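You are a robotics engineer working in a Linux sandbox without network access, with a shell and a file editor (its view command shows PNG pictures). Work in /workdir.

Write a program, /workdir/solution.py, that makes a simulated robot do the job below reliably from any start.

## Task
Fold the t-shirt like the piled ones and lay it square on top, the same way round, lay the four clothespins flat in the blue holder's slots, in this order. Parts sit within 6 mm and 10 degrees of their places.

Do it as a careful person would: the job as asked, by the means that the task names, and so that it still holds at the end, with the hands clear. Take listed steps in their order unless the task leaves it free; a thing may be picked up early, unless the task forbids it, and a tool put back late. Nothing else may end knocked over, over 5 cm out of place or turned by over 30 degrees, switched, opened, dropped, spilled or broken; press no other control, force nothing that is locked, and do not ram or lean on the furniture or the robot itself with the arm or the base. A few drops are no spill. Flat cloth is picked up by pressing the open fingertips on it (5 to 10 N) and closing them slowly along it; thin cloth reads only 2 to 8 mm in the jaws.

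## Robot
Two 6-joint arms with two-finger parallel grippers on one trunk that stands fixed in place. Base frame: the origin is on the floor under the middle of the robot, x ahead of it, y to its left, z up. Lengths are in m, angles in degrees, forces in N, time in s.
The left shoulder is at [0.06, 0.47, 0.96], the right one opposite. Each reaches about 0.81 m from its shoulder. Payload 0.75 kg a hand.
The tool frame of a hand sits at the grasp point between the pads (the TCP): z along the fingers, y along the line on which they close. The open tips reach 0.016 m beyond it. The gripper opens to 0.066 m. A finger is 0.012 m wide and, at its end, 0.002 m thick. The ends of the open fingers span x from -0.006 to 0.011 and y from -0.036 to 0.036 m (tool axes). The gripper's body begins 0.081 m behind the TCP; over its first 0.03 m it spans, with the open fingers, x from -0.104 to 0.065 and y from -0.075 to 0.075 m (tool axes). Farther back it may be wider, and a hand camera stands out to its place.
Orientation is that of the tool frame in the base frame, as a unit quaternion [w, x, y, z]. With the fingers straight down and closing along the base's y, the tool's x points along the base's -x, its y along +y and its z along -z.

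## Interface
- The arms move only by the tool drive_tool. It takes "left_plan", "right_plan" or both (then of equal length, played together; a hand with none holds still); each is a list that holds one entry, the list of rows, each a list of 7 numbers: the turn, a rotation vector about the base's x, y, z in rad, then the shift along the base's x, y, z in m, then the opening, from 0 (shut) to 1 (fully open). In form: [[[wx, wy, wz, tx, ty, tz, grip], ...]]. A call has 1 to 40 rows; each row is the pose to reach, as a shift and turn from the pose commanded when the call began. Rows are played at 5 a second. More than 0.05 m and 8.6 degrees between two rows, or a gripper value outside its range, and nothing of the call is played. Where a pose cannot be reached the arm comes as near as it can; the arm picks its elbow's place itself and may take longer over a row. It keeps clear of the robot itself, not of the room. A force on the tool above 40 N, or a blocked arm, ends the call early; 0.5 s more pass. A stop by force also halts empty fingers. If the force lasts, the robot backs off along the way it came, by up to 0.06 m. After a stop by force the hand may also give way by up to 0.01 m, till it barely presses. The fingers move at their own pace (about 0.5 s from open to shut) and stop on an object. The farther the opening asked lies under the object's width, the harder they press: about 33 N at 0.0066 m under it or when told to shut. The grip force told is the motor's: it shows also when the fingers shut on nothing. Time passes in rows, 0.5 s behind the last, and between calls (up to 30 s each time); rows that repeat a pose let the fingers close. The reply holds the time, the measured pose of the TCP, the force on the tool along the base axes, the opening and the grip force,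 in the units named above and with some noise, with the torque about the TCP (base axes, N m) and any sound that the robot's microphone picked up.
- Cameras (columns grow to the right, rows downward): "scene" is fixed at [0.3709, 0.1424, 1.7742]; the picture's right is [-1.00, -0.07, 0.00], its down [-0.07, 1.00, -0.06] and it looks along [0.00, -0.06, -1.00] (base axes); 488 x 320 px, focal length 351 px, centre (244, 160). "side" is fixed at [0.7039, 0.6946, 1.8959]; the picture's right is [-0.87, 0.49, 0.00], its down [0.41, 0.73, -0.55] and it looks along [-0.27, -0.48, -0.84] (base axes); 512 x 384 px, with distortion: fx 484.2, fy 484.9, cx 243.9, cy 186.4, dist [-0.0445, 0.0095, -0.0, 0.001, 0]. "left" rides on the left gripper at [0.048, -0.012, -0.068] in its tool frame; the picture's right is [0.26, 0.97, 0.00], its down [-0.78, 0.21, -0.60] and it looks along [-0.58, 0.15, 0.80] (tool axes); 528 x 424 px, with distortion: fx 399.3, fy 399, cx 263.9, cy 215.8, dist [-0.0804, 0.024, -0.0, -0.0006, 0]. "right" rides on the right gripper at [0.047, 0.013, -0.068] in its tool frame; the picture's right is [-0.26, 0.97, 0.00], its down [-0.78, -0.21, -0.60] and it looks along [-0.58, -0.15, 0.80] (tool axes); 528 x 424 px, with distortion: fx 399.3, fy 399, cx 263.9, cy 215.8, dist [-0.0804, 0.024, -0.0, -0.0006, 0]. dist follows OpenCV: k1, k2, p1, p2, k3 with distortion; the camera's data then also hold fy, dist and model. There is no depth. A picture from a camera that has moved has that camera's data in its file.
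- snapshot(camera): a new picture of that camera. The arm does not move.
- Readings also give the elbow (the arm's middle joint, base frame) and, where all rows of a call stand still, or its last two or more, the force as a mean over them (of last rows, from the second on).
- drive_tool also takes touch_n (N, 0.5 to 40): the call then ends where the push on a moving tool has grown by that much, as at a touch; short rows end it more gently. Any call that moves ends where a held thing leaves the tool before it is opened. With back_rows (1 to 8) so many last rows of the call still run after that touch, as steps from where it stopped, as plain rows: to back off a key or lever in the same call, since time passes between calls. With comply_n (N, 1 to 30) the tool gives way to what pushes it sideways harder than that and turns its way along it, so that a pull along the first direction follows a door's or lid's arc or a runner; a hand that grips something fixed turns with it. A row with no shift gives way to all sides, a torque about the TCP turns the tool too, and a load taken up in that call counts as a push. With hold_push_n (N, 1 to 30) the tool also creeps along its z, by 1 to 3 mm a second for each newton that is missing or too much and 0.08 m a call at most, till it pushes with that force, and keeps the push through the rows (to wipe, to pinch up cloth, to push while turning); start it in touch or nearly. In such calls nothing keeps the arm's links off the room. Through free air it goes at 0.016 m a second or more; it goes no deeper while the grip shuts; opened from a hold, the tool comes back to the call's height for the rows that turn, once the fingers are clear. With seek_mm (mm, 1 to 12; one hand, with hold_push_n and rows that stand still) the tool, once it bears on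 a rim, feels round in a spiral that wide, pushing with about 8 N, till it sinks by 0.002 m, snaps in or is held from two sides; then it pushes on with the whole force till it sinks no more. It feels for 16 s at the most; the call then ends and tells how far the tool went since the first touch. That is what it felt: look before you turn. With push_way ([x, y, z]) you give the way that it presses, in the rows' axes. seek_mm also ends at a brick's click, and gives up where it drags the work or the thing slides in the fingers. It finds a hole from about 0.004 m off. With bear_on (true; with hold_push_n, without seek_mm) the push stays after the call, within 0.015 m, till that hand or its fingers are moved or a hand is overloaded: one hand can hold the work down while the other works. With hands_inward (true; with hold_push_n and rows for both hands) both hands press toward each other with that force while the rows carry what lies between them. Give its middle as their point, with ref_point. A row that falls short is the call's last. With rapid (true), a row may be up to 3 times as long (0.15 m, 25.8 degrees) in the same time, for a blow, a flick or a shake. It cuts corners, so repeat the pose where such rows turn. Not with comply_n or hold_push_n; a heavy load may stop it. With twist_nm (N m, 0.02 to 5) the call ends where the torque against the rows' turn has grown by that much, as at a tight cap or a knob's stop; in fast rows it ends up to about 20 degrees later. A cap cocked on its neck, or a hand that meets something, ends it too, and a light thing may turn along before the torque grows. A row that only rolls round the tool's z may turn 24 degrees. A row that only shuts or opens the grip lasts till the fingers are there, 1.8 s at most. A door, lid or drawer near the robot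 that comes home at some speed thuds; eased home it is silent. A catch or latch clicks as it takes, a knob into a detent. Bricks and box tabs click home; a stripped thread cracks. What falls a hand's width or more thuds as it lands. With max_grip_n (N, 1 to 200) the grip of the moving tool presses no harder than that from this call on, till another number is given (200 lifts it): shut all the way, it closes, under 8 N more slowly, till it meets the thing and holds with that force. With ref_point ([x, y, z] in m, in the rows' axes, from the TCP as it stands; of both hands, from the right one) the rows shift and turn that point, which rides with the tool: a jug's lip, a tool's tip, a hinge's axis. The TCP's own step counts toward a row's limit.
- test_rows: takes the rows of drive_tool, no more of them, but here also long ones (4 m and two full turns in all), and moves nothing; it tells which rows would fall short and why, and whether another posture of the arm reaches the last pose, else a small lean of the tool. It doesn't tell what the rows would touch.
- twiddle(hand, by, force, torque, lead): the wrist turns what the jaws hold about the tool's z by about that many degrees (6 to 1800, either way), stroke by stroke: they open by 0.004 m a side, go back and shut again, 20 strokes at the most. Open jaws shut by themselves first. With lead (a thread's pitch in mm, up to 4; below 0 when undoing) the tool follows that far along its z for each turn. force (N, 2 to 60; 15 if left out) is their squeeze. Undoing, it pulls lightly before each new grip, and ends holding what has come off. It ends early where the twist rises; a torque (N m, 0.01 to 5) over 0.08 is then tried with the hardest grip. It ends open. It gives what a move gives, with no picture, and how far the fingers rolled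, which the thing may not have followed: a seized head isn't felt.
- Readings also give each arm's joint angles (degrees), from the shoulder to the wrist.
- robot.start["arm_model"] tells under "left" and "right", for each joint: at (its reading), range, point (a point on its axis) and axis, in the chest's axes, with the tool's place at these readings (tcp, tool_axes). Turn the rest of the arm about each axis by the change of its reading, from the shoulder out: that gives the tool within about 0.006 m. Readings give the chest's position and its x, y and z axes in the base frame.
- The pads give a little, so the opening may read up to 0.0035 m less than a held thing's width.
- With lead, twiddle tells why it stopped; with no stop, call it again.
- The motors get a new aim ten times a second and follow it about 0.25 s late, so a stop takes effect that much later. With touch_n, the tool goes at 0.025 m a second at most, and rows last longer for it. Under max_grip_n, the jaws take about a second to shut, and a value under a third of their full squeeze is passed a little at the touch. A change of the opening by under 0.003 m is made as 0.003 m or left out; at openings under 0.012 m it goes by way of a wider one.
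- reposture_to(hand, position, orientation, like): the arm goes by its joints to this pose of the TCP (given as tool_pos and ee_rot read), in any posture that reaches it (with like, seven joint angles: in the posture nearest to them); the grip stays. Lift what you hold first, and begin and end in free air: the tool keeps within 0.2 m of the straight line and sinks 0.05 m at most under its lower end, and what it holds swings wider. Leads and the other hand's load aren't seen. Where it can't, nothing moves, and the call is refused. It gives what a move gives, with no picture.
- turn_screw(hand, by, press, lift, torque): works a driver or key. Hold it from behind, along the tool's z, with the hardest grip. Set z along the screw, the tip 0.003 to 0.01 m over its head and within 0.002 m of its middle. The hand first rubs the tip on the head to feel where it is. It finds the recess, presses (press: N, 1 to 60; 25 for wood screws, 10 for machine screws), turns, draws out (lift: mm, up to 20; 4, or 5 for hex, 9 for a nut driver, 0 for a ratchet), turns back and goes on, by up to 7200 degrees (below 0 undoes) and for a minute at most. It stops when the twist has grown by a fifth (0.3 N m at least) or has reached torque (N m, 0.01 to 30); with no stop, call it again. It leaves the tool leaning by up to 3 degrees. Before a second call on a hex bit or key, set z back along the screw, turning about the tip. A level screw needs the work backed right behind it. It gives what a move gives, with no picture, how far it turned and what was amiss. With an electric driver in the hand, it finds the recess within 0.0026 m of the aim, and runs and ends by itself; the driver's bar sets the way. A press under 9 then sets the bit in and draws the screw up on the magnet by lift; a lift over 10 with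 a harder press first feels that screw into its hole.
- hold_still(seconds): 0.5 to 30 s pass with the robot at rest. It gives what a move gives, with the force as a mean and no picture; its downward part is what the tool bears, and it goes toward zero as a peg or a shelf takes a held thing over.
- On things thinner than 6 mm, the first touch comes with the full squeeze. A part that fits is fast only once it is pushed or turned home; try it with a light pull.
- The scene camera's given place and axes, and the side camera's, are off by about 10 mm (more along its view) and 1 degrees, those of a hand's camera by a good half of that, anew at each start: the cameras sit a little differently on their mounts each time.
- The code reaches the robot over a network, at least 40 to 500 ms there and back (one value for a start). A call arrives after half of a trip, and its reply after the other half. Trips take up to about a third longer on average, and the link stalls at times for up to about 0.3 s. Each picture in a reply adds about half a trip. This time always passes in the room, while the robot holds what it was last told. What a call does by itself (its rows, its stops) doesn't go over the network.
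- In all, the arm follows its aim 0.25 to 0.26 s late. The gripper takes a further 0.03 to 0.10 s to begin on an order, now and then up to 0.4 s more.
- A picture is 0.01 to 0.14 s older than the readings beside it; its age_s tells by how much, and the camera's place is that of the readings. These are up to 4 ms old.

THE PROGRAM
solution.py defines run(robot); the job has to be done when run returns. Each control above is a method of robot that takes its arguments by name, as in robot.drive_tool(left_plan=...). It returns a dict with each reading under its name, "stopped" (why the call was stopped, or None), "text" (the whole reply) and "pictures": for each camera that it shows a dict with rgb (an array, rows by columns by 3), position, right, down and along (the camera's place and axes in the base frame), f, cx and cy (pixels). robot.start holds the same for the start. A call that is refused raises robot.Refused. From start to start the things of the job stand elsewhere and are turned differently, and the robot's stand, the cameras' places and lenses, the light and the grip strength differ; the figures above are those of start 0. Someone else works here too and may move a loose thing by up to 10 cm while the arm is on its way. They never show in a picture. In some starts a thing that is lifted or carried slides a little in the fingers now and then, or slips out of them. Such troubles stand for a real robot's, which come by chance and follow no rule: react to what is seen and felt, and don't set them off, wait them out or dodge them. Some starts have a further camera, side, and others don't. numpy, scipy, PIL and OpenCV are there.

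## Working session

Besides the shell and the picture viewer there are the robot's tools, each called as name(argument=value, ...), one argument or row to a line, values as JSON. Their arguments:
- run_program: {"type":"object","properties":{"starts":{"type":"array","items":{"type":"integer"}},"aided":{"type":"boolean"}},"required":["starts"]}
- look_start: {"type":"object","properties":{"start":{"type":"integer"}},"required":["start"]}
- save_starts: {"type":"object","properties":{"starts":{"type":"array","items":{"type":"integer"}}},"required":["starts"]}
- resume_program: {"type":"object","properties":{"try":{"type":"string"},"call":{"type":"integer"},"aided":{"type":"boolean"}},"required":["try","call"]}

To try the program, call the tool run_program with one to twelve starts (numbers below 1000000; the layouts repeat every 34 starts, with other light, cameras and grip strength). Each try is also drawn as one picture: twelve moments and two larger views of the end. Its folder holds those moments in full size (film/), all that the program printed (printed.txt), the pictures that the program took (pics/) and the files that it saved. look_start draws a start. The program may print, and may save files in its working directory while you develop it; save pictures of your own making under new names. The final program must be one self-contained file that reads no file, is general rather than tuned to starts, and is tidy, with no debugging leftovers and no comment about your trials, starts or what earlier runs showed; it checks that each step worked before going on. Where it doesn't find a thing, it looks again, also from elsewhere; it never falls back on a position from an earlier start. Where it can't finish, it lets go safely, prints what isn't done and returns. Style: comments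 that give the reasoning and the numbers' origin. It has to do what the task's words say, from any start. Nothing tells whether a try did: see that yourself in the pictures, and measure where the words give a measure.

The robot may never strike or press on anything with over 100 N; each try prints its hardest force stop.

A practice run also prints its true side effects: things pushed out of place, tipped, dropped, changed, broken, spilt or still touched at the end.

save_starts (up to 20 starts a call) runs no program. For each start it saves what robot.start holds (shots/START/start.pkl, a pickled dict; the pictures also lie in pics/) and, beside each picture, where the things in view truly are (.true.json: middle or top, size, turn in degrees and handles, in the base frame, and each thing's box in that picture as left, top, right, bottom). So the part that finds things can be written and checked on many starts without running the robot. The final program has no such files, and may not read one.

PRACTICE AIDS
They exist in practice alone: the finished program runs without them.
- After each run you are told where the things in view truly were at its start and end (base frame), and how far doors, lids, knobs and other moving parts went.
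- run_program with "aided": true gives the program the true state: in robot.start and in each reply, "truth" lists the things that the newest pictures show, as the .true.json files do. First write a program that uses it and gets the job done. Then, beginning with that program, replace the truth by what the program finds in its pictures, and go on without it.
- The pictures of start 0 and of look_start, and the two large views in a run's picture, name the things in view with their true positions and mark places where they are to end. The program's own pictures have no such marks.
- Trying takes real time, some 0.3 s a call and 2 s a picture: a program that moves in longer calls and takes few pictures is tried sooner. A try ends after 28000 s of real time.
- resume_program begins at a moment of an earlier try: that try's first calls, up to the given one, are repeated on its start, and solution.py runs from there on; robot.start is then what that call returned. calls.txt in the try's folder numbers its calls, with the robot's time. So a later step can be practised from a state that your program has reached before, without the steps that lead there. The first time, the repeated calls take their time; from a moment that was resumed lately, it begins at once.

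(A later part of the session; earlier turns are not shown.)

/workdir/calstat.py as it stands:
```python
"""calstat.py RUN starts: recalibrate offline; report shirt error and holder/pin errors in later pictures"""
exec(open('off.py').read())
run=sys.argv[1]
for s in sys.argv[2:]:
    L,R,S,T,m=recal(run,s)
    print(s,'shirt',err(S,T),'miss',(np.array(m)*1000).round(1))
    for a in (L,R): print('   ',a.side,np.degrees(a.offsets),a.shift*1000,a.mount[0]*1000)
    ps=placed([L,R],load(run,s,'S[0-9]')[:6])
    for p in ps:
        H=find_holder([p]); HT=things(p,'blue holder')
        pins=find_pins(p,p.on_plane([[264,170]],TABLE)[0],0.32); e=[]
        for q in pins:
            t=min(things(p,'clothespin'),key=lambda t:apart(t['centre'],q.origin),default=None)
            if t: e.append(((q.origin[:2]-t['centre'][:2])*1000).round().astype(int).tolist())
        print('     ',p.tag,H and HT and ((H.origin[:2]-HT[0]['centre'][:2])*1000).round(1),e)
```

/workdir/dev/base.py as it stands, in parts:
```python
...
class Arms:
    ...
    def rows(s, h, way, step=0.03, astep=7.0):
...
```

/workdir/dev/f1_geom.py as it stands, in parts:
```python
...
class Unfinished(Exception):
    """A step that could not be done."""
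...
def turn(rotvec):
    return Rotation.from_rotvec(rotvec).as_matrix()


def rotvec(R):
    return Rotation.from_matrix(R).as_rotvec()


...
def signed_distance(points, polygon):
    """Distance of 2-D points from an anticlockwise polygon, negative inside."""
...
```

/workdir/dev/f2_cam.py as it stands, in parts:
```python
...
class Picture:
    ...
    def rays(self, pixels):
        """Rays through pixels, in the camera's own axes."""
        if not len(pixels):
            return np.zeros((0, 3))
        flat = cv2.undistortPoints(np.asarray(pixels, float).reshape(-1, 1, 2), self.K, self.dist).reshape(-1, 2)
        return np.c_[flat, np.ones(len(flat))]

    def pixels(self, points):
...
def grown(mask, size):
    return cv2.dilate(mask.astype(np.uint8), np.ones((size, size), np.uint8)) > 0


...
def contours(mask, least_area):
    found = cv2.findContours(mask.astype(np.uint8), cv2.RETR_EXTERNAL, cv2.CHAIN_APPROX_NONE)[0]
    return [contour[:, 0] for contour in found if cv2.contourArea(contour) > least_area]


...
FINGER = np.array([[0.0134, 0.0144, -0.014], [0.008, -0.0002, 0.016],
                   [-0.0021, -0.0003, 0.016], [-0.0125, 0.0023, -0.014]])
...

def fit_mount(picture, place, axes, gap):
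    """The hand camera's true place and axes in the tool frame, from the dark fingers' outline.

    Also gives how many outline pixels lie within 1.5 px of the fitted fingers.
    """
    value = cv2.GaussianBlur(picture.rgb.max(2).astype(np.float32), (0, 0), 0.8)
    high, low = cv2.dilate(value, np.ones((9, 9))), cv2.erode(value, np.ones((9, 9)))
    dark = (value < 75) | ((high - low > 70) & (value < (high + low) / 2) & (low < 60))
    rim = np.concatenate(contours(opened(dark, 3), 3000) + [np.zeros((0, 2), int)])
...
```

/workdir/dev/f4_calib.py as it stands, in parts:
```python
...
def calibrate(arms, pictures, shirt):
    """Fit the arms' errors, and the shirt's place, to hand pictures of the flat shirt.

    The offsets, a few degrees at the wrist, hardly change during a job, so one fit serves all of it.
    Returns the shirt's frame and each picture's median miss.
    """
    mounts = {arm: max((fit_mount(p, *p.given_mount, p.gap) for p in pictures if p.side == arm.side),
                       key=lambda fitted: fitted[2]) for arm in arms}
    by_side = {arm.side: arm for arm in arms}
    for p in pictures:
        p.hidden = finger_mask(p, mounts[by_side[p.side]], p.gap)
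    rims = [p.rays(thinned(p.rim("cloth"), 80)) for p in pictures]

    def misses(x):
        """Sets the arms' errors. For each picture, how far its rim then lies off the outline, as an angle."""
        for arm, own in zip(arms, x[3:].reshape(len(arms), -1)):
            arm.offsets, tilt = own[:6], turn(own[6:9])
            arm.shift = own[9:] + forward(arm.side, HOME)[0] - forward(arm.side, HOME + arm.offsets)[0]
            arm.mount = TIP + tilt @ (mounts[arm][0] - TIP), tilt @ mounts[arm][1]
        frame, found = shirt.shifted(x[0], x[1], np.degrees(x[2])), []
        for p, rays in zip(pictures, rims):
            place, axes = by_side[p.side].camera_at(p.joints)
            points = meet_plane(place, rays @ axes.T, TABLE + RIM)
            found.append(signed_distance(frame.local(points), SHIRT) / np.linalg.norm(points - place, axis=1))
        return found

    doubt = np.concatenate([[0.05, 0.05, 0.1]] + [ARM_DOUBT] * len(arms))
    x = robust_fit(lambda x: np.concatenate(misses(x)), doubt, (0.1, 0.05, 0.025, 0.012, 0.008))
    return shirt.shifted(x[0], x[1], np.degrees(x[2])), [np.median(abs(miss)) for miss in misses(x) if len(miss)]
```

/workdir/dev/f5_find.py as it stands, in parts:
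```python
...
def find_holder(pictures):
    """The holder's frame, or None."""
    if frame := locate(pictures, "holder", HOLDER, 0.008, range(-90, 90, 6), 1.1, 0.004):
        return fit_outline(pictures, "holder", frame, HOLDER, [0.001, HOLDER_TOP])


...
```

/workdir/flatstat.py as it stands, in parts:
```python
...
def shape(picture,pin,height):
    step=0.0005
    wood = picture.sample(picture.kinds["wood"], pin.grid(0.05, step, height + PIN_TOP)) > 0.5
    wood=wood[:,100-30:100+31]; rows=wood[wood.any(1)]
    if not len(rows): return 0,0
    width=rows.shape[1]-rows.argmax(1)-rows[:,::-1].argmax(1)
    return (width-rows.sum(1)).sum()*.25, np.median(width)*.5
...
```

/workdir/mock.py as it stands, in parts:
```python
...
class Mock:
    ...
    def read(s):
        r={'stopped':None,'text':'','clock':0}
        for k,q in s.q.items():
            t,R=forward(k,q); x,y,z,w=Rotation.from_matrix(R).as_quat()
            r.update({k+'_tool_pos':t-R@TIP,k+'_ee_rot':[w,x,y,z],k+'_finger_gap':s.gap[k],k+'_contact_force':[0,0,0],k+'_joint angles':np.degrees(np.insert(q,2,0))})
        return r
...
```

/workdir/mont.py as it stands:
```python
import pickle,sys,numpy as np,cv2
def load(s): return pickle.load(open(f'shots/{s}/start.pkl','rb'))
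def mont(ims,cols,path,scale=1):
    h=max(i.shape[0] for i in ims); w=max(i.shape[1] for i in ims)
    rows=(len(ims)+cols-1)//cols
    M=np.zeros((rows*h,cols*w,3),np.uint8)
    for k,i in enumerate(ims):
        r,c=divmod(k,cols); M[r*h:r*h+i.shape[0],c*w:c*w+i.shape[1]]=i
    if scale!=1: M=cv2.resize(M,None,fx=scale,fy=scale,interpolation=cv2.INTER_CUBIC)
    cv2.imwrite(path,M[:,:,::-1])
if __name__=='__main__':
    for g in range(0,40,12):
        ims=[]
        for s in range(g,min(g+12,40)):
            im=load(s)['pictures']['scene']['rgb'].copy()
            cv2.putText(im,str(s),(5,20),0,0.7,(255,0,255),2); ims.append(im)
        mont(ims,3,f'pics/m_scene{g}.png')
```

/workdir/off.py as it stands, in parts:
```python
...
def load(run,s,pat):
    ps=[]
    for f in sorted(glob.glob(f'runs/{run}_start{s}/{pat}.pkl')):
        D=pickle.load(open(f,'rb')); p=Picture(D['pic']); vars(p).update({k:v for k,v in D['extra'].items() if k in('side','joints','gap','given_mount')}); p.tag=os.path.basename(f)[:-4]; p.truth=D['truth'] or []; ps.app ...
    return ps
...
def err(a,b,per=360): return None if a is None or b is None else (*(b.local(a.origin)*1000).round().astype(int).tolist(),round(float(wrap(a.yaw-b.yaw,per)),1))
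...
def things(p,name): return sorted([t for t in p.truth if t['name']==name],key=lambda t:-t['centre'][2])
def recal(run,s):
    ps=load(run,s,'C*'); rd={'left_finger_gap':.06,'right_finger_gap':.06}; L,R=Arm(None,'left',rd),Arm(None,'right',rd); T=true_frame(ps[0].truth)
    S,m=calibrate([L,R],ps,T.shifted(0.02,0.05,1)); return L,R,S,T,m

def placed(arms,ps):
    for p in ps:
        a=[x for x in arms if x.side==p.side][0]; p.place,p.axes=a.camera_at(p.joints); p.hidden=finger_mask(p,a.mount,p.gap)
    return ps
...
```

View /workdir/pics/a.png

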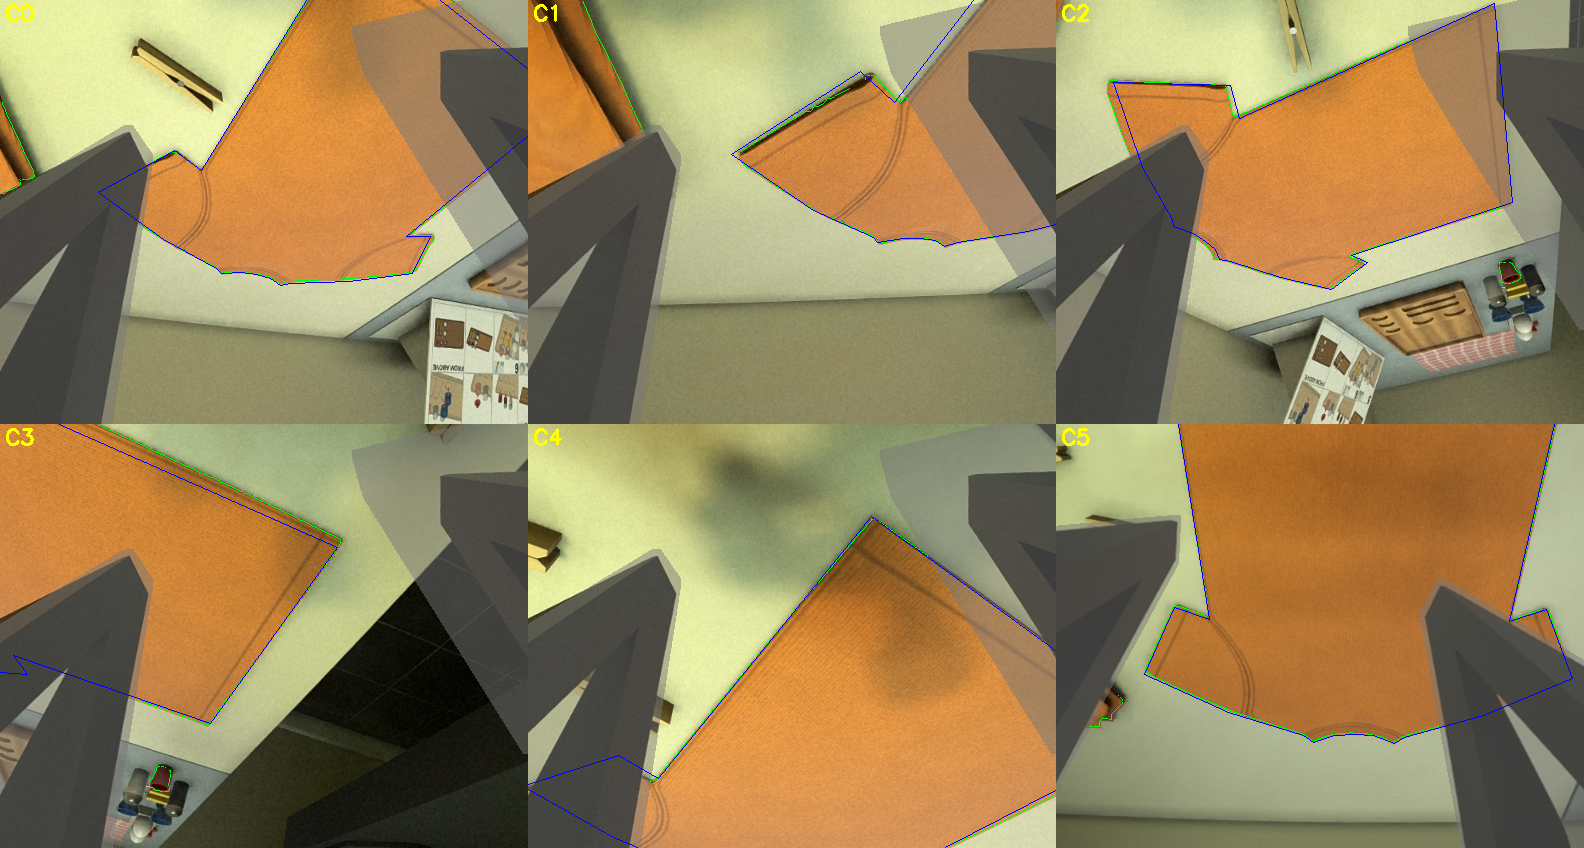

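```bash
cd /workdir && cat > mountstat.py <<'EOF'
exec(open('off.py').read())
seen=set(); rows=[]
for d in sorted(glob.glob('runs/0*_start*'))[::-1]:
    run,s=d[5:8],int(d.split('start')[1])
    if s in seen or not os.path.exists(d+'/C10.pkl'): continue
    seen.add(s)
    try: ps=load(run,s,'C*')
    except Exception as e: continue
    for side in ('left','right'):
        P=[p for p in ps if getattr(p,'side',None)==side and hasattr(p,'given_mount')]
        if not P: continue
        F=[fit_mount(p,*p.given_mount,p.gap) for p in P]; k=int(np.argmax([f[2] for f in F]))
        rows.append((F[k][0]-P[k].given_mount[0],F[k][2]))
        if len(sys.argv)>1 or min(f[2] for f in F)<200: print(run,s,side,((F[k][0]-P[k].given_mount[0])*1000).round(1),[f[2] for f in F],(np.ptp([f[0] for f in F],axis=0)*1000).round(1))
D=np.array([r[0] for r in rows])*1000; print(len(rows),D.mean(0),D.std(0),abs(D).max(0),np.sort([r[1] for r in rows])[:12])
EOF
time python3 mountstat.py
```

```text
038 87 right [-16.2   5.2 -21.1] [152, 140, 154, 163, 153] [ 6.7 11.5 23.4]
038 86 right [-6.7  1.   7. ] [364, 363, 340, 180, 229] [11.2 11.6 16.5]
038 85 right [ 7.7 -5.9  0.3] [357, 356, 345, 183, 349] [ 2.5 12.1 21.1]
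038 84 left [-1.2 -4.3  2.3] [193, 363, 363, 226, 364, 360] [13.7 73.1 21.2]
038 84 right [-1.3  4.1  2.4] [364, 357, 331, 146, 175] [24.5 14.  22.6]
038 82 right [  3.8   2.4 -12. ] [361, 362, 348, 164, 168] [13.3 20.1 13. ]
038 80 left [ 0.3 -4.3 -6.5] [179, 361, 362, 350, 362, 363] [ 1.7 67.3  6.2]
038 80 right [-0.9  0.9 -2.1] [363, 361, 362, 186, 224] [16.9 39.2 45.2]
038 77 left [-1.7  2.6  6.6] [184, 361, 361, 247, 364, 357] [35.8 75.7 20.9]
038 77 right [-1.6 -3.4  2.9] [365, 362, 306, 164, 226] [17.9 18.3 34.8]
038 76 left [-7.8 -5.   5.8] [167, 364, 363, 327, 364, 363] [ 2.7 55.1  0.2]
038 76 right [-3.1 -3.9 15.6] [360, 359, 306, 122, 201] [44.2 23.1 26.5]
038 71 right [ 3.8  1.9 -0.8] [361, 359, 358, 246, 120] [22.  38.6 27.1]
038 70 left [ 1.1  4.4 -3.3] [199, 362, 361, 303, 322, 362] [0.9 1.9 2.1]
038 70 right [-0.9  1.3  4.7] [361, 361, 361, 191, 217] [ 0.7  3.4 14.6]
037 8 left [-7.4 -3.6  7. ] [164, 363, 362, 330, 362, 360] [ 2.6 49.1  8.4]
037 8 right [5.8 6.4 6.5] [362, 361, 220, 176, 348] [3.4 7.4 8.4]
037 6 right [ 0.5 -4.6 -0.9] [360, 360, 360, 161, 360] [ 4.2  8.7 34.3]
037 30 left [-8.6  1.8 12.2] [184, 360, 358, 338, 359, 360] [0.5 1.5 0.4]
037 25 left [ 3.2 -2.8 -5.1] [195, 362, 362, 336, 362, 362] [ 3.4 12.9 12.1]
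037 25 right [ 2.6  1.6 -5.8] [360, 360, 361, 195, 115] [27.6 21.3 45.2]
037 20 left [ 5.6 -4.4  2. ] [206, 361, 361, 170, 360, 358] [40.3 35.7 31.1]
037 20 right [-0.9  0.6 -0.8] [361, 361, 332, 179, 176] [36.5 12.6 22.1]
037 18 left [-11.2   1.5  17. ] [134, 344, 302, 325, 332, 361] [12.7 40.2  9.2]
037 18 right [-0.9  3.2 -4.1] [363, 361, 351, 180, 208] [ 3.3  7.6 11.4]
037 12 right [ 7.9  5.5 -2.7] [361, 361, 361, 224, 145] [18.2 22.5  2.5]
037 1 right [0.4 3.2 7.2] [361, 360, 362, 350, 188] [ 0.7 16.5  8.6]
036 33 left [-2.  -1.4  7.5] [187, 363, 363, 179, 334, 363] [29.7 37.2 38.6]
036 33 right [ 0.6 -1.1  2.9] [360, 359, 328, 170, 226] [24.  20.6 30.8]
036 3 right [-4.4 -3.2 -9.1] [359, 360, 359, 273, 148] [14.8 14.7 32.9]
036 2 left [-5.3  4.7  9.3] [167, 354, 362, 205, 320, 362] [ 7.4 58.1  1.9]
036 2 right [-4.2  1.9  1. ] [364, 363, 363, 183, 158] [ 3.5 41.4 29.2]
036 14 left [ 3.3  0.9 -5.6] [208, 361, 363, 190, 362, 361] [34.9 96.2 46.7]
036 14 right [ 1.1 -0.5  5.3] [360, 361, 326, 167, 165] [19.  21.  23.2]
036 0 right [-3.7 -2.9  3.6] [361, 330, 348, 139, 162] [ 5.4  4.8 34. ]
035 5 right [ 4.6 -2.2 -0.2] [360, 360, 360, 360, 176] [ 3.1 10.4 20.7]
035 4 right [-3.9 -1.  -5.8] [358, 364, 362, 199, 322] [ 1.   4.5 18.2]
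035 27 right [-2.3  1.6  0.3] [360, 361, 341, 179, 177] [11.2 43.4 34.8]
035 23 left [  7.5  -1.2 -12.6] [185, 355, 358, 332, 359, 360] [ 9.4 60.  12.8]
035 23 right [-0.4 -3.6 -7. ] [361, 361, 358, 196, 286] [ 1.1  4.7 13.7]
035 21 left [-3.6  3.   2.8] [192, 358, 359, 346, 351, 363] [ 1.5 47.  10.3]
035 15 left [-0.4 -0.7  4.6] [175, 359, 357, 190, 345, 361] [ 30.3 106.5  47.1]
035 15 right [ 5.2  7.3 -4.6] [361, 362, 137, 164, 207] [57.6 16.7 10.5]
035 13 left [-0.8  1.   2.3] [176, 363, 360, 352, 359, 362] [ 1.6 46.4  9.4]
034 31 right [16.3 -1.4 -9.7] [16, 358, 348, 166, 97] [46.5 11.9 27.1]
034 11 left [-7.4  5.6  3.8] [207, 128, 363, 356, 363, 133] [12.2 51.  42.8]
034 11 right [-8.8  0.9  3.2] [359, 361, 358, 207, 151] [29.7 27.2 33.1]
033 28 left [-9.7 -1.   5.7] [170, 363, 362, 132, 363, 363] [29.1 35.3 39.9]
033 28 right [-2.8  2.3  0.9] [362, 362, 363, 181, 185] [ 4.1 41.6 23.1]
033 19 right [-9.8  1.2 10.3] [361, 274, 362, 142, 182] [26.5 55.1 73.7]
033 16 left [11.9 -2.4 -3.5] [86, 358, 358, 356, 358, 354] [31.4 75.5 21.4]
031 9 left [-0.4 -3.3 -7.9] [164, 363, 363, 177, 367, 367] [21.1 22.6 37.2]
031 9 right [-1.4  1.9 -7.6] [361, 361, 336, 181, 205] [14.4 13.8 27.3]
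031 24 left [-4.3  4.   8.1] [157, 359, 361, 341, 359, 362] [ 2.3 45.8  5.9]
025 49 left [-3.5 -2.7 -3.4] [181, 361, 361, 306, 360, 359] [ 4.9 67.4  5.3]
025 49 right [-6.6 -2.4  3.6] [347, 360, 282, 167, 181] [ 6.7  7.4 26. ]
102 [-1.2  0.3 -0.4] [4.9 3.4 6.9] [16.3  8.1 21.1] [163 356 357 358 358 360 360 360 360 360 360 360]
real	0m41.170s
user	0m40.772s
sys	0m0.324s
```

```bash
cd /workdir && cp -r dev old/dev038b 2>/dev/null; cat > t2.py <<'EOF'
exec(open('off.py').read())
def fit_mount2(pictures):
    picture, gap = pictures[0], np.median([p.gap for p in pictures])
    place, axes = picture.given_mount
    value = cv2.GaussianBlur(np.max([p.rgb.max(2) for p in pictures], 0).astype(np.float32), (0, 0), 0.8)
    high, low = cv2.dilate(value, np.ones((9, 9))), cv2.erode(value, np.ones((9, 9)))
    return value
ims=[]
for run,s,side in (('038',87,'right'),('034',31,'right'),('034',11,'left'),('033',16,'left'),('037',18,'left'),('038',76,'right')):
    P=[p for p in load(run,s,'C*') if p.side==side]; v=fit_mount2(P); print([p.gap for p in P],np.percentile(v,[1,10,20,25,30,40,50,90]))
    ims.append(v.astype(np.uint8))
cv2.imwrite('pics/a.png',np.vstack([np.hstack(ims[i:i+3]) for i in (0,3)]))
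EOF
python3 t2.py
```

```text
[0.0661, 0.0661, 0.0661, 0.0661, 0.0661] [ 18.3  34.9 208.  213.7 216.  219.3 222.  239.7]
[0.066, 0.066, 0.066, 0.066, 0.066] [ 16.9  34.9 135.9 181.7 212.6 223.9 230.7 250.1]
[0.066, 0.066, 0.066, 0.066, 0.066, 0.066] [ 15.8  31.7 166.6 175.6 180.2 185.9 189.8 211.7]
[0.0659, 0.0659, 0.0659, 0.0659, 0.0659, 0.0659] [ 12.9  33.5  98.8 168.9 173.  178.7 182.1 199.3]
[0.066, 0.066, 0.066, 0.066, 0.066, 0.066] [ 16.1  37.8 181.6 187.3 189.1 191.8 194.5 203.2]
[0.066, 0.066, 0.066, 0.066, 0.066] [ 13.9  37.7 180.  190.1 194.9 213.1 224.2 247.4]
```

View /workdir/pics/a.png

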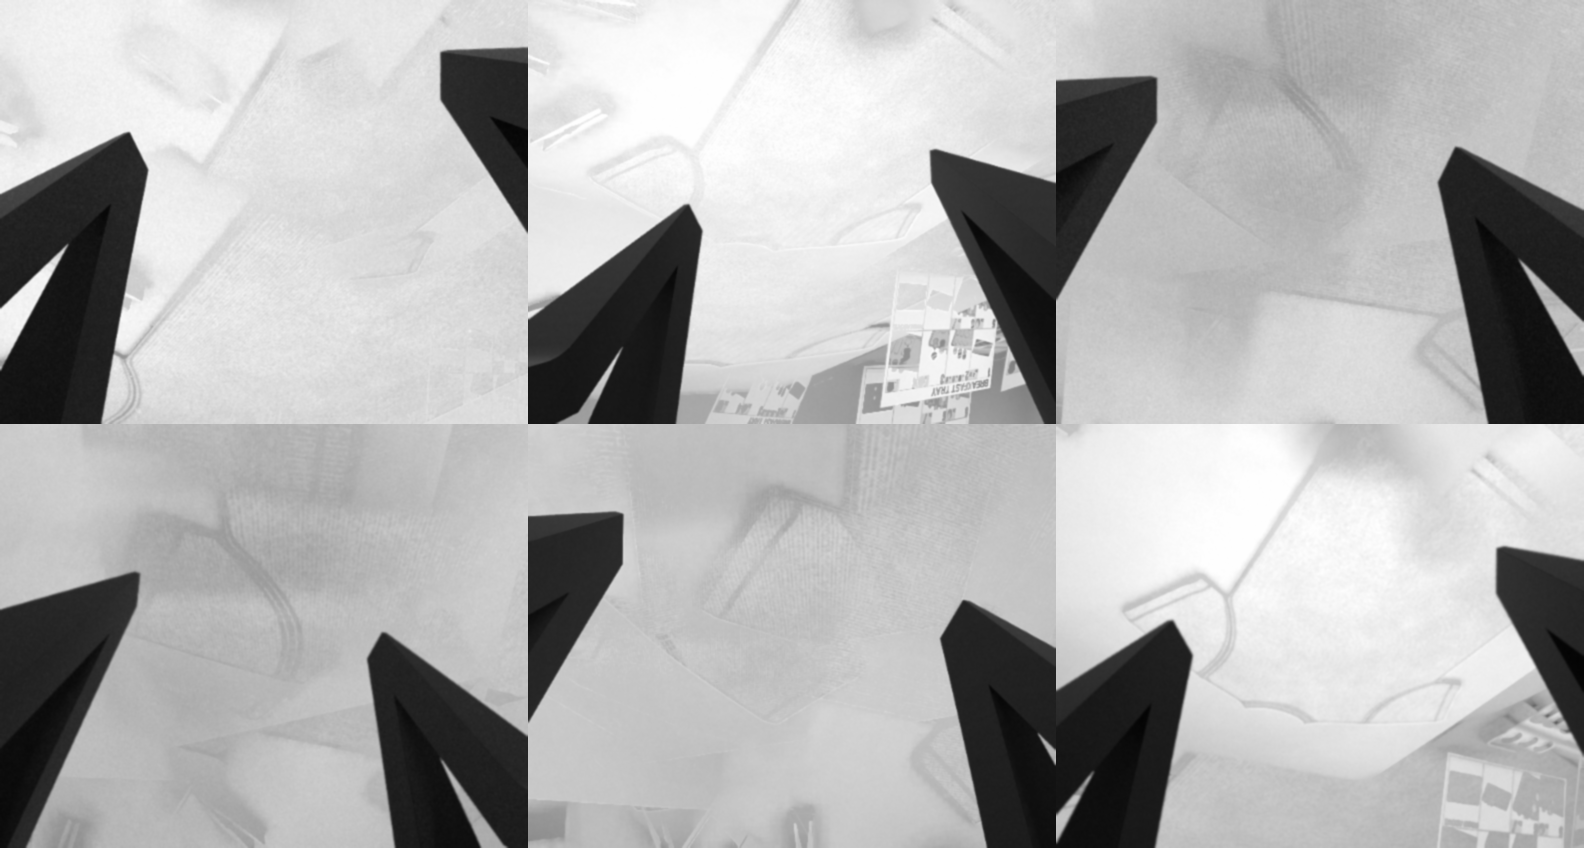

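```bash
cd /workdir && python3 - <<'EOF'
s=open('dev/f2_cam.py').read()
a=s.index('def fit_mount(')
open('old/fit_mount_old.py','w').write(s[a:].replace('def fit_mount(','def fit_mount_old('))
s=s[:a]+'''def fit_mount(pictures):
    """A hand camera's true place and axes in the tool frame, from the outline of the open fingers.

    The fingers are what stays dark in all of the camera's pictures.
    """
    first, (place, axes) = pictures[0], pictures[0].given_mount
    value = cv2.GaussianBlur(np.max([p.rgb.max(2) for p in pictures], 0).astype(np.float32), (0, 0), 0.8)
    fingers, ends = sorted(contours(value < np.median(value) / 2, 3000), key=lambda outline: outline[:, 0].mean()), []
    if len(fingers) != 2:
        raise Unfinished("a hand's camera does not show its fingers")
    for outline in fingers:            # FINGER covers 85 px from the tip, the point farthest from the picture's border
        border = ((outline < 3) | (outline > np.array(value.shape[::-1]) - 4)).any(1)
        tip = outline[np.linalg.norm(outline - outline[border].mean(0), axis=1).argmax()]
        ends.append(first.rays(outline[~border & (np.linalg.norm(outline - tip, axis=1) < 85)])[:, :2])

    def misses(x):
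        """In pixels. Two fingertips fix the camera's place far better than its turn, which is held back."""
        found = [x[:3] / 0.005, x[3:] / 0.003]
        for side, end in zip((-1, 1), ends):
            seen = ((FINGER + [0, first.gap / 2, 0]) * [1, side, 1] - place - x[:3]) @ turn(x[3:]) @ axes
            found.append(signed_distance(end, (seen[:, :2] / seen[:, 2:])[::-side]) * first.K[0, 0])
        return np.concatenate(found)

    x = np.zeros(6)
    for scale in (30, 5, 1):
        x = least_squares(misses, x, loss="soft_l1", f_scale=scale, x_scale=0.005).x
    return place + x[:3], turn(x[3:]) @ axes
'''
open('dev/f2_cam.py','w').write(s)
s=open('dev/f4_calib.py').read()
s=s.replace('''    mounts = {arm: max((fit_mount(p, *p.given_mount, p.gap) for p in pictures if p.side == arm.side),
                       key=lambda fitted: fitted[2]) for arm in arms}
''','''    mounts = {arm: fit_mount([p for p in pictures if p.side == arm.side]) for arm in arms}
''')
open('dev/f4_calib.py','w').write(s)
EOF
cat > mountstat.py <<'EOF'
exec(open('off.py').read()); exec(open('old/fit_mount_old.py').read())
seen=set(); rows=[]
for d in sorted(glob.glob('runs/0*_start*'))[::-1]:
    run,s=d[5:8],int(d.split('start')[1])
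    if s in seen or not os.path.exists(d+'/C10.pkl'): continue
    seen.add(s)
    ps=sorted(load(run,s,'C*'),key=lambda p:int(p.tag[1:]))
    for side in ('left','right'):
        P=[p for p in ps if getattr(p,'side',None)==side and hasattr(p,'given_mount')]
        if not P: continue
        F=max([fit_mount_old(p,*p.given_mount,p.gap) for p in P],key=lambda f:f[2]); N=fit_mount(P)
        d=np.r_[(N[0]-F[0])*1000,np.degrees(rotvec(N[1]@F[1].T))]; rows.append(d)
        if abs(d[:3]).max()>0.8: print(run,s,side,d.round(2),F[2],(N[0]-P[0].given_mount[0])*1000)
np.set_printoptions(precision=2)
D=np.array(rows); print(len(rows),np.median(D,0),np.percentile(abs(D),90,axis=0))
EOF
time python3 mountstat.py; python3 calstat.py 038 87
```

```text
038 87 right [  4.9 -12.5  25.6   1.5  -3.   -8.5] 163 [-11.5  -8.1   4. ]
038 82 right [ 0.3  1.1  0.9  0.5 -0.3  0.3] 362 [  4.4   3.5 -10.8]
038 75 left [  4.9   0.8 -25.6   6.9   2.4  -0.2] 356 [ -0.7   6.6 -10.5]
037 8 right [ 0.4 -1.  -0.4 -0.6 -0.1 -0.3] 362 [6.1 5.3 6.1]
036 3 right [-0.   0.9  0.6  0.4 -0.1  0.4] 360 [-3.6 -2.3 -8. ]
035 23 left [ 0.2 -0.4  0.8 -0.2 -0.2 -0.1] 360 [  6.8  -2.6 -11.6]
034 31 right [ -5.    0.2 -13.5  -0.2  -0.9  -0.1] 358 [ 11.4  -0.8 -22.7]
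033 19 right [ 0.1 -0.8  0.1 -0.4 -0.  -0.2] 362 [-9.3 -0.1 10.2]
033 16 left [  7.6   3.1 -10.2   1.1  -8.1   1.4] 358 [ 19.5   0.7 -13.7]
031 9 right [-0.1 -2.  -0.6 -1.   0.3 -0.6] 361 [-1.5 -0.1 -8.2]
025 41 right [ 0.4  0.5  0.8  0.2 -0.4  0.2] 363 [  4.6   0.6 -12.6]
102 [ 0.04 -0.03  0.45 -0.01 -0.06 -0.01] [0.3  0.62 0.68 0.32 0.27 0.21]
87 shirt (0, 2, -0.3) miss [2.  2.5 0.7 3.1 1.9 1.6 3.  2.6 2.2 1.9 3.4]
    left [-0.7 -0.5  0.4  2.9 -0.6 -2.9] [-0.3  4.   1.6] [ 46.5  -9.5 -72.3]
    right [-0.5 -0.2  0.2  2.8  1.5  2.6] [ 6.6 -4.8  0.6] [ 36.5   5.  -62.5]
      S0 None [[-1, 0], [0, 0], [-1, 1], [0, 0]]
      S1 None []
      S2 [ 1.2 -0.1] [[1, 0], [1, -1], [1, 1]]
      S3 None [[0, 0]]
      S4 None []
      S5 None [[3, 2], [3, 2], [2, 3], [2, 0]]
real	0m46.874s
user	0m46.814s
sys	0m0.340s
```

```bash
cd /workdir && cat > t2.py <<'EOF'
exec(open('off.py').read())
ims=[]
for run,s,side in (('038',75,'left'),('034',31,'right'),('033',16,'left'),('031',9,'right'),('038',82,'right'),('038',87,'right')):
    P=[p for p in sorted(load(run,s,'C*'),key=lambda p:int(p.tag[1:])) if p.side==side]
    value = cv2.GaussianBlur(np.max([p.rgb.max(2) for p in P], 0).astype(np.float32), (0, 0), 0.8)
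    im=np.dstack([value.astype(np.uint8)]*3).copy(); M=fit_mount(P); p=P[0]
    for outline in contours(value < np.median(value) / 2, 3000):
        border = ((outline < 3) | (outline > np.array(value.shape[::-1]) - 4)).any(1)
        tip = outline[np.linalg.norm(outline - outline[border].mean(0), axis=1).argmax()]
        cv2.circle(im,tuple(tip.tolist()),5,(0,0,255),2)
        for x,y in outline[~border & (np.linalg.norm(outline - tip, axis=1) < 85)]: im[y,x]=(0,255,0)
    for sd in (-1,1):
        seen = ((FINGER + [0, p.gap / 2, 0]) * [1, sd, 1] - M[0]) @ M[1]
        cv2.polylines(im,[p.pixels(p.place + seen @ p.axes.T).astype(np.int32)],True,(255,0,0),1)
    ims.append(im)
cv2.imwrite('pics/a.png',np.vstack([np.hstack(ims[i:i+3]) for i in (0,3)]))
EOF
python3 t2.py
```

```text
(no output)
```

View /workdir/pics/a.png

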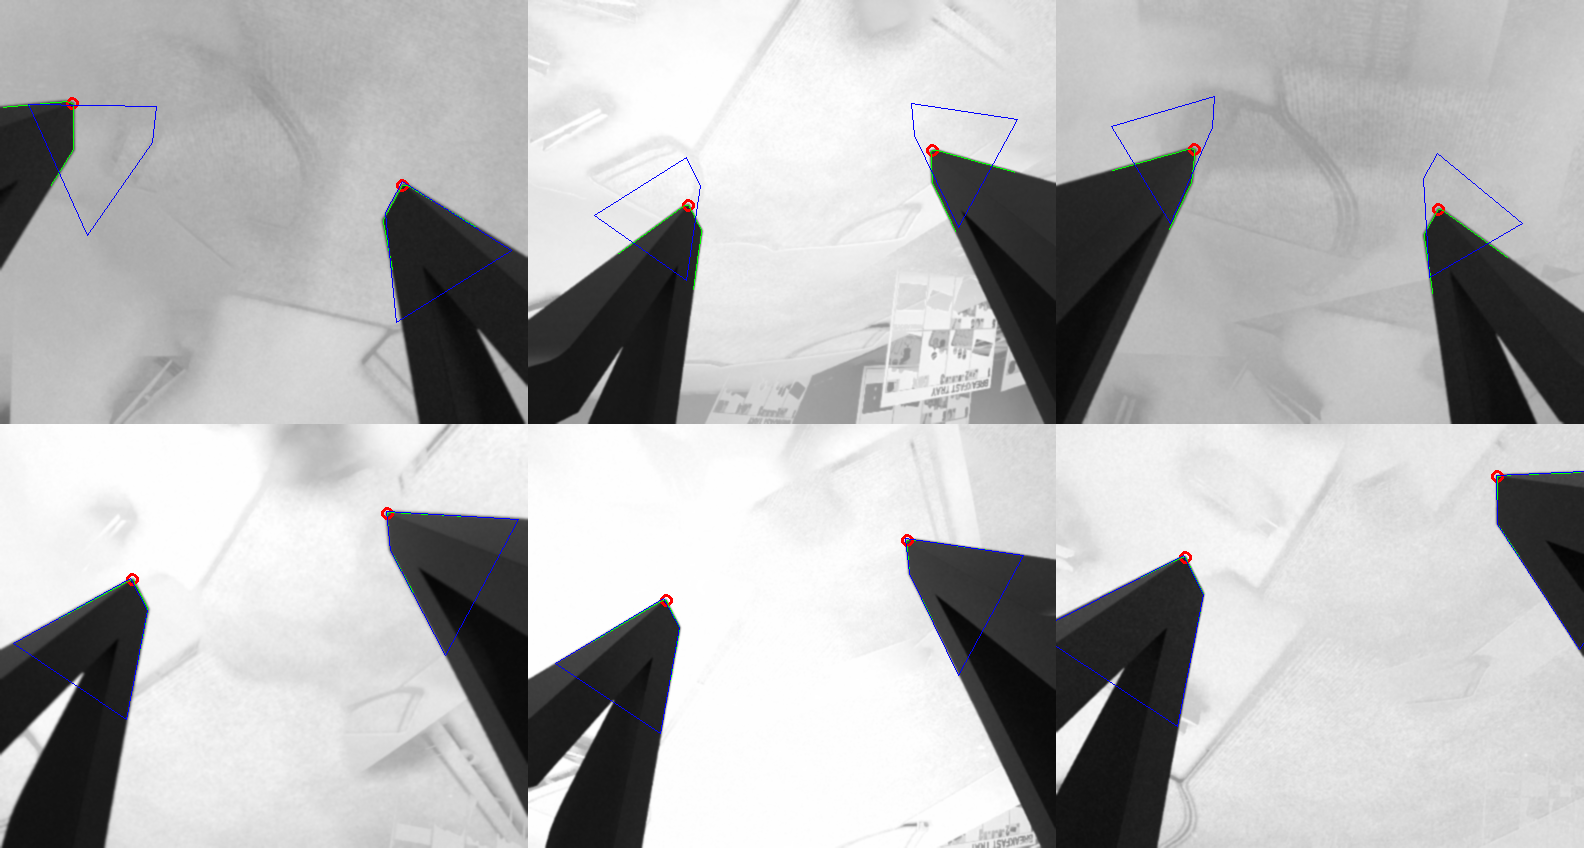

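```bash
cd /workdir && python3 - <<'EOF'
s=open('dev/f2_cam.py').read()
a=s.index('def fit_mount(')
s=s[:a]+'''def fit_mount(pictures):
    """A hand camera's true place and axes in the tool frame, from the outline of the open fingers.

    The fingers are what stays dark in all of the camera's pictures.
    """
    first, (place, axes) = pictures[0], pictures[0].given_mount
    value = cv2.GaussianBlur(np.max([p.rgb.max(2) for p in pictures], 0).astype(np.float32), (0, 0), 0.8)
    outlines = sorted(contours(value < 0.6 * np.median(value), 3000), key=lambda outline: outline[:, 0].mean())
    if len(outlines) != 2:
        raise Unfinished("a hand's camera does not show its fingers")
    ends = []
    for outline in outlines:           # each finger's last 85 px, from the corner farthest from the picture's border
        border = ((outline < 3) | (outline > np.array(value.shape[::-1]) - 4)).any(1)
        tip = outline[np.linalg.norm(outline - outline[border].mean(0), axis=1).argmax()]
        ends.append(first.rays([tip, *outline[~border & (np.linalg.norm(outline - tip, axis=1) < 85)]])[:, :2])

    def misses(x, whole):
        """In pixels, of the whole outline or of that corner. Two fingertips fix the camera's place far better
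        than its turn, which is held back."""
        found = [x[:3] / 0.005, x[3:] / 0.003]
        for side, end in zip((-1, 1), ends):
            seen = ((FINGER + [0, first.gap / 2, 0]) * [1, side, 1] - place - x[:3]) @ turn(x[3:]) @ axes
            seen = seen[:, :2] / seen[:, 2:]
            found.append((signed_distance(end, seen[::-side]) if whole else end[0] - seen[1]) * first.K[0, 0])
        return np.concatenate(found)

    x = np.zeros(6)
    for whole, loss in ((False, "linear"), (True, "soft_l1")):
        x = least_squares(misses, x, loss=loss, x_scale=0.005, args=(whole,)).x
    return place + x[:3], turn(x[3:]) @ axes
'''
open('dev/f2_cam.py','w').write(s)
EOF
time python3 mountstat.py
```

```text
038 87 right [  5.  -12.6  25.3   1.5  -3.   -8.5] 163 [-11.5  -8.2   3.7]
038 82 right [ 0.3  1.   0.5  0.4 -0.4  0.3] 362 [  4.5   3.4 -11.2]
037 8 right [ 0.3 -1.  -0.8 -0.6  0.1 -0.3] 362 [6.1 5.4 5.7]
036 3 right [-0.2  0.9  0.1  0.3  0.   0.3] 360 [-3.7 -2.3 -8.5]Traceback (most recent call last):
  File "/workdir/mountstat.py", line 11, in <module>
    F=max([fit_mount_old(p,*p.given_mount,p.gap) for p in P],key=lambda f:f[2]); N=fit_mount(P)
                                                                                   ~~~~~~~~~^^^
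  File "<string>", line 139, in fit_mount
Unfinished: a hand's camera does not show its fingers

real	0m24.633s
user	0m24.660s
sys	0m0.228s
```

```bash
cd /workdir && cat > t3.py <<'EOF'
exec(open('off.py').read())
seen=set(); rows=[]; ims=[]
for d in sorted(glob.glob('runs/0*_start*'))[::-1]:
    run,s=d[5:8],int(d.split('start')[1])
    if s in seen or not os.path.exists(d+'/C10.pkl'): continue
    seen.add(s)
    ps=load(run,s,'C*')
    for side in ('left','right'):
        P=[p for p in ps if getattr(p,'side',None)==side]
        value = cv2.GaussianBlur(np.max([p.rgb.max(2) for p in P], 0).astype(np.float32), (0, 0), 0.8); m=np.median(value)
        n=[len(contours(value<k*m,3000)) for k in (0.3,0.35,0.4,0.45,0.5,0.55,0.6,0.65)]
        core=value<0.5*m; core=~grown(~core,9); fg=np.percentile(value[core],99.5)/m; bg=np.percentile(value[~grown(value<0.4*m,11)],0.1)/m
        rows.append((fg,bg))
        if set(n)!={2}: print(run,s,side,n,round(fg,2),round(bg,2)); ims.append(value.astype(np.uint8))
np.set_printoptions(precision=2); R=np.array(rows); print(np.sort(R[:,0])[-8:],np.sort(R[:,1])[:8])
ims=(ims*6)[:6]; cv2.imwrite('pics/a.png',np.vstack([np.hstack(ims[i:i+3]) for i in (0,3)])[::2,::2])
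EOF
python3 t3.py
```

```text
036 0 right [2, 2, 2, 2, 2, 2, 3, 4] 0.27 0.51
035 26 right [2, 2, 2, 2, 2, 2, 2, 3] 0.32 0.51
[0.32 0.32 0.32 0.32 0.32 0.33 0.34 0.35] [0.46 0.5  0.51 0.51 0.51 0.52 0.52 0.53]
```

View /workdir/pics/a.png

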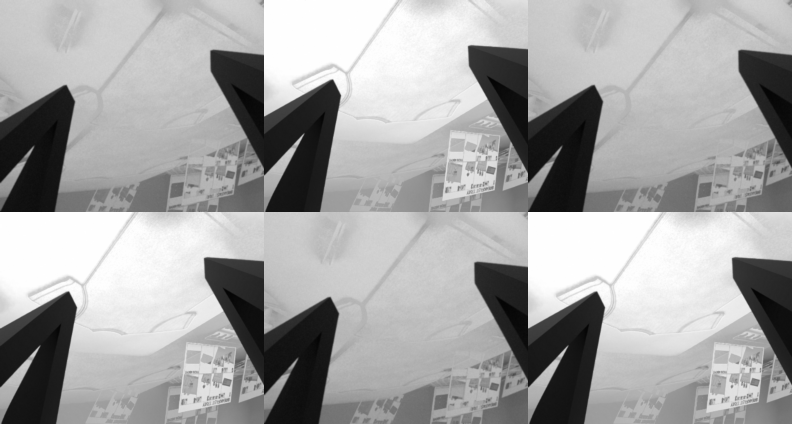

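```bash
cd /workdir && python3 - <<'EOF'
s=open('dev/f2_cam.py').read()
s=s.replace('''    The fingers are what stays dark in all of the camera's pictures.
    """''','''    The fingers are what stays dark in all of the camera's pictures: under 0.35 of the usual brightness,
    where the floor has 0.5. Their edge is half way up to the table's.
    """''')
s=s.replace('''    outlines = sorted(contours(value < 0.6 * np.median(value), 3000), key=lambda outline: outline[:, 0].mean())
''','''    dark = grown(value < 0.43 * np.median(value), 3) & (value < 0.6 * np.median(value))
    outlines = sorted(contours(dark, 3000), key=lambda outline: outline[:, 0].mean())
''')
open('dev/f2_cam.py','w').write(s)
EOF
time python3 mountstat.py
cat > calall.py <<'EOF'
exec(open('off.py').read())
seen=set()
for d in sorted(glob.glob('runs/0*_start*'))[::-1]:
    run,s=d[5:8],int(d.split('start')[1])
    if s in seen or not os.path.exists(d+'/C10.pkl') or int(run)<33: continue
    seen.add(s)
    L,R,S,T,m=recal(run,s); ps=load(run,s,'C*'); m=np.array(m)*1000; sd=np.array([p.side for p in ps])
    E=[]
    for p in placed([L,R],load(run,s,'P[0-9]')[:4]):
        H=find_holder([p]); HT=things(p,'blue holder')
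        if H and HT and H.support>0.25: E.append((H.origin[:2]-HT[0]['centre'][:2])*1000)
    print(run,s,err(S,T),len(m),len(m)==11 and [(np.median(m[sd==k]).round(1),m[sd==k].max().round(1)) for k in ('left','right')],np.mean(E,0) if E else '')
EOF
python3 calall.py
```

```text
038 87 right [  5.  -12.6  25.3   1.5  -3.   -8.5] 163 [-11.5  -8.2   3.7]
038 82 right [ 0.3  1.   0.5  0.4 -0.4  0.3] 362 [  4.5   3.4 -11.2]
037 8 right [ 0.3 -1.  -0.8 -0.6  0.1 -0.3] 362 [6.1 5.4 5.7]
036 3 right [-0.2  0.9  0.1  0.3  0.   0.3] 360 [-3.7 -2.3 -8.5]
031 9 left [-0.3 -0.9  0.2 -0.3 -0.  -0.4] 367 [-0.3 -3.9 -7.4]
031 9 right [-0.2 -2.  -1.2 -1.   0.4 -0.6] 361 [-1.6 -0.1 -8.8]
102 [ 0.03 -0.    0.1  -0.01 -0.02  0.  ] [0.29 0.56 0.33 0.25 0.23 0.19]
038 87 (0, 2, -0.3) 11 [(2.4, 3.0), (2.1, 2.8)] [0.  2.1]
038 86 (-1, 0, 0.2) 11 [(1.6, 2.9), (1.3, 1.6)] [0.1 0.6]
038 85 (0, -1, 0.1) 11 [(1.6, 2.8), (1.8, 1.9)] [ 2. -1.]
038 84 (-1, 1, -0.3) 11 [(1.7, 2.3), (2.1, 2.8)] [-0.   0.5]
038 82 (0, 1, -0.1) 11 [(1.7, 2.2), (1.5, 2.9)] [-0.7  0.7]
038 80 (-1, 2, -0.2) 11 [(1.7, 2.0), (1.0, 1.8)] [1.2 2.6]
038 77 (-1, 1, -0.1) 11 [(1.5, 1.8), (1.3, 2.4)] [0.6 0.3]
038 76 (1, -1, 0.2) 11 [(1.4, 2.4), (1.3, 2.3)] [-0.3  0.1]
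038 75 (0, 2, -0.5) 11 [(2.2, 2.6), (1.9, 3.3)] [2.2 0.3]
038 74 (1, 0, -0.1) 11 [(1.6, 2.5), (1.5, 2.1)] [-0.9 -0.4]
038 71 (0, 2, 0.0) 11 [(1.4, 3.5), (2.0, 3.4)] [0.6 2.7]
038 70 (-1, 1, -0.6) 11 [(2.1, 2.7), (1.8, 2.7)] [-1.4 -0. ]
037 8 (0, 0, -0.0) 11 [(2.2, 3.7), (2.2, 2.5)] [-0.4  1. ]
037 6 (0, 0, 0.1) 11 [(1.7, 3.4), (1.2, 2.0)] [0.7 0.3]
037 30 (0, 1, -0.2) 11 [(1.6, 2.8), (1.7, 1.8)] [-0.3  2.2]
037 25 (-1, 1, 0.0) 11 [(2.3, 3.2), (1.2, 1.5)] [ 0.5 -0.5]
037 20 (0, 1, 0.0) 11 [(1.3, 3.3), (1.3, 3.6)] [0.7 1.7]
037 18 (-2, 1, 0.0) 11 [(1.5, 2.6), (1.6, 4.7)] [1.3 0.5]
037 12 (0, 1, 0.0) 11 [(1.8, 2.2), (2.1, 3.0)] [-0.   0.4]
037 10 (1, -1, 0.3) 11 [(1.3, 2.2), (1.4, 4.8)] [ 1.8 -0.6]
037 1 (0, 1, -0.1) 11 [(1.5, 4.5), (1.5, 2.1)] [0.5 0.1]
036 7 (-1, 1, -0.3) 11 [(1.9, 4.2), (2.2, 3.2)] [1.2 0.1]
036 33 (-1, 0, -0.0) 11 [(2.2, 3.9), (1.7, 1.9)] [1.2 0.3]
036 3 (0, 1, 0.2) 11 [(1.8, 3.9), (1.6, 2.1)] [0.3 1.8]
036 2 (0, 1, -0.3) 11 [(1.5, 2.9), (1.5, 3.0)] [-0.6 -0.5]
036 17 (0, -1, 0.1) 11 [(2.9, 5.8), (1.5, 2.5)] [ 2.5 -0.9]
036 14 (1, 0, -0.2) 11 [(1.7, 2.6), (1.9, 3.7)] [-0.1 -0.7]
036 0 (0, 0, 0.4) 11 [(1.9, 4.5), (2.5, 3.9)] [ 0.1 -1.1]
035 5 (-1, 0, -0.2) 11 [(1.7, 2.1), (1.8, 2.7)] 
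035 4 (1, 1, 0.1) 11 [(1.7, 1.8), (2.9, 5.0)] 
035 27 (-1, 1, -0.0) 11 [(1.6, 2.3), (1.4, 2.2)] 
035 26 (-4, 2, -0.4) 11 [(2.5, 3.5), (3.2, 5.6)] 
035 23 (-1, 1, -0.0) 11 [(1.7, 3.4), (1.5, 3.3)] 
035 22 (0, 2, -0.6) 11 [(1.5, 2.6), (2.2, 6.9)] 
035 21 (-2, 1, -0.1) 11 [(1.6, 3.3), (1.2, 1.9)] 
035 15 (0, 0, 0.2) 11 [(1.7, 2.5), (2.2, 3.8)] [ 2.1 -0. ]
035 13 (-2, 0, -0.1) 11 [(1.2, 2.5), (2.0, 2.3)] 
034 32 (1, 2, -0.2) 11 [(1.7, 4.7), (1.6, 1.9)] [-0.4  0.7]
034 31 (0, -1, 0.3) 11 [(1.6, 2.5), (3.2, 4.2)] [0.9 0.6]
034 11 (0, -1, 0.5) 11 [(1.3, 1.5), (1.8, 4.0)] [0.7 1.2]
033 28 (0, 2, -0.4) 11 [(1.6, 2.1), (1.1, 2.7)] 
033 19 (-1, 2, -0.2) 11 [(1.9, 2.5), (2.3, 2.8)] 
033 16 (0, 2, -0.7) 11 [(2.0, 3.0), (2.5, 3.0)] 
real	0m45.399s
user	0m45.322s
sys	0m0.392s
```

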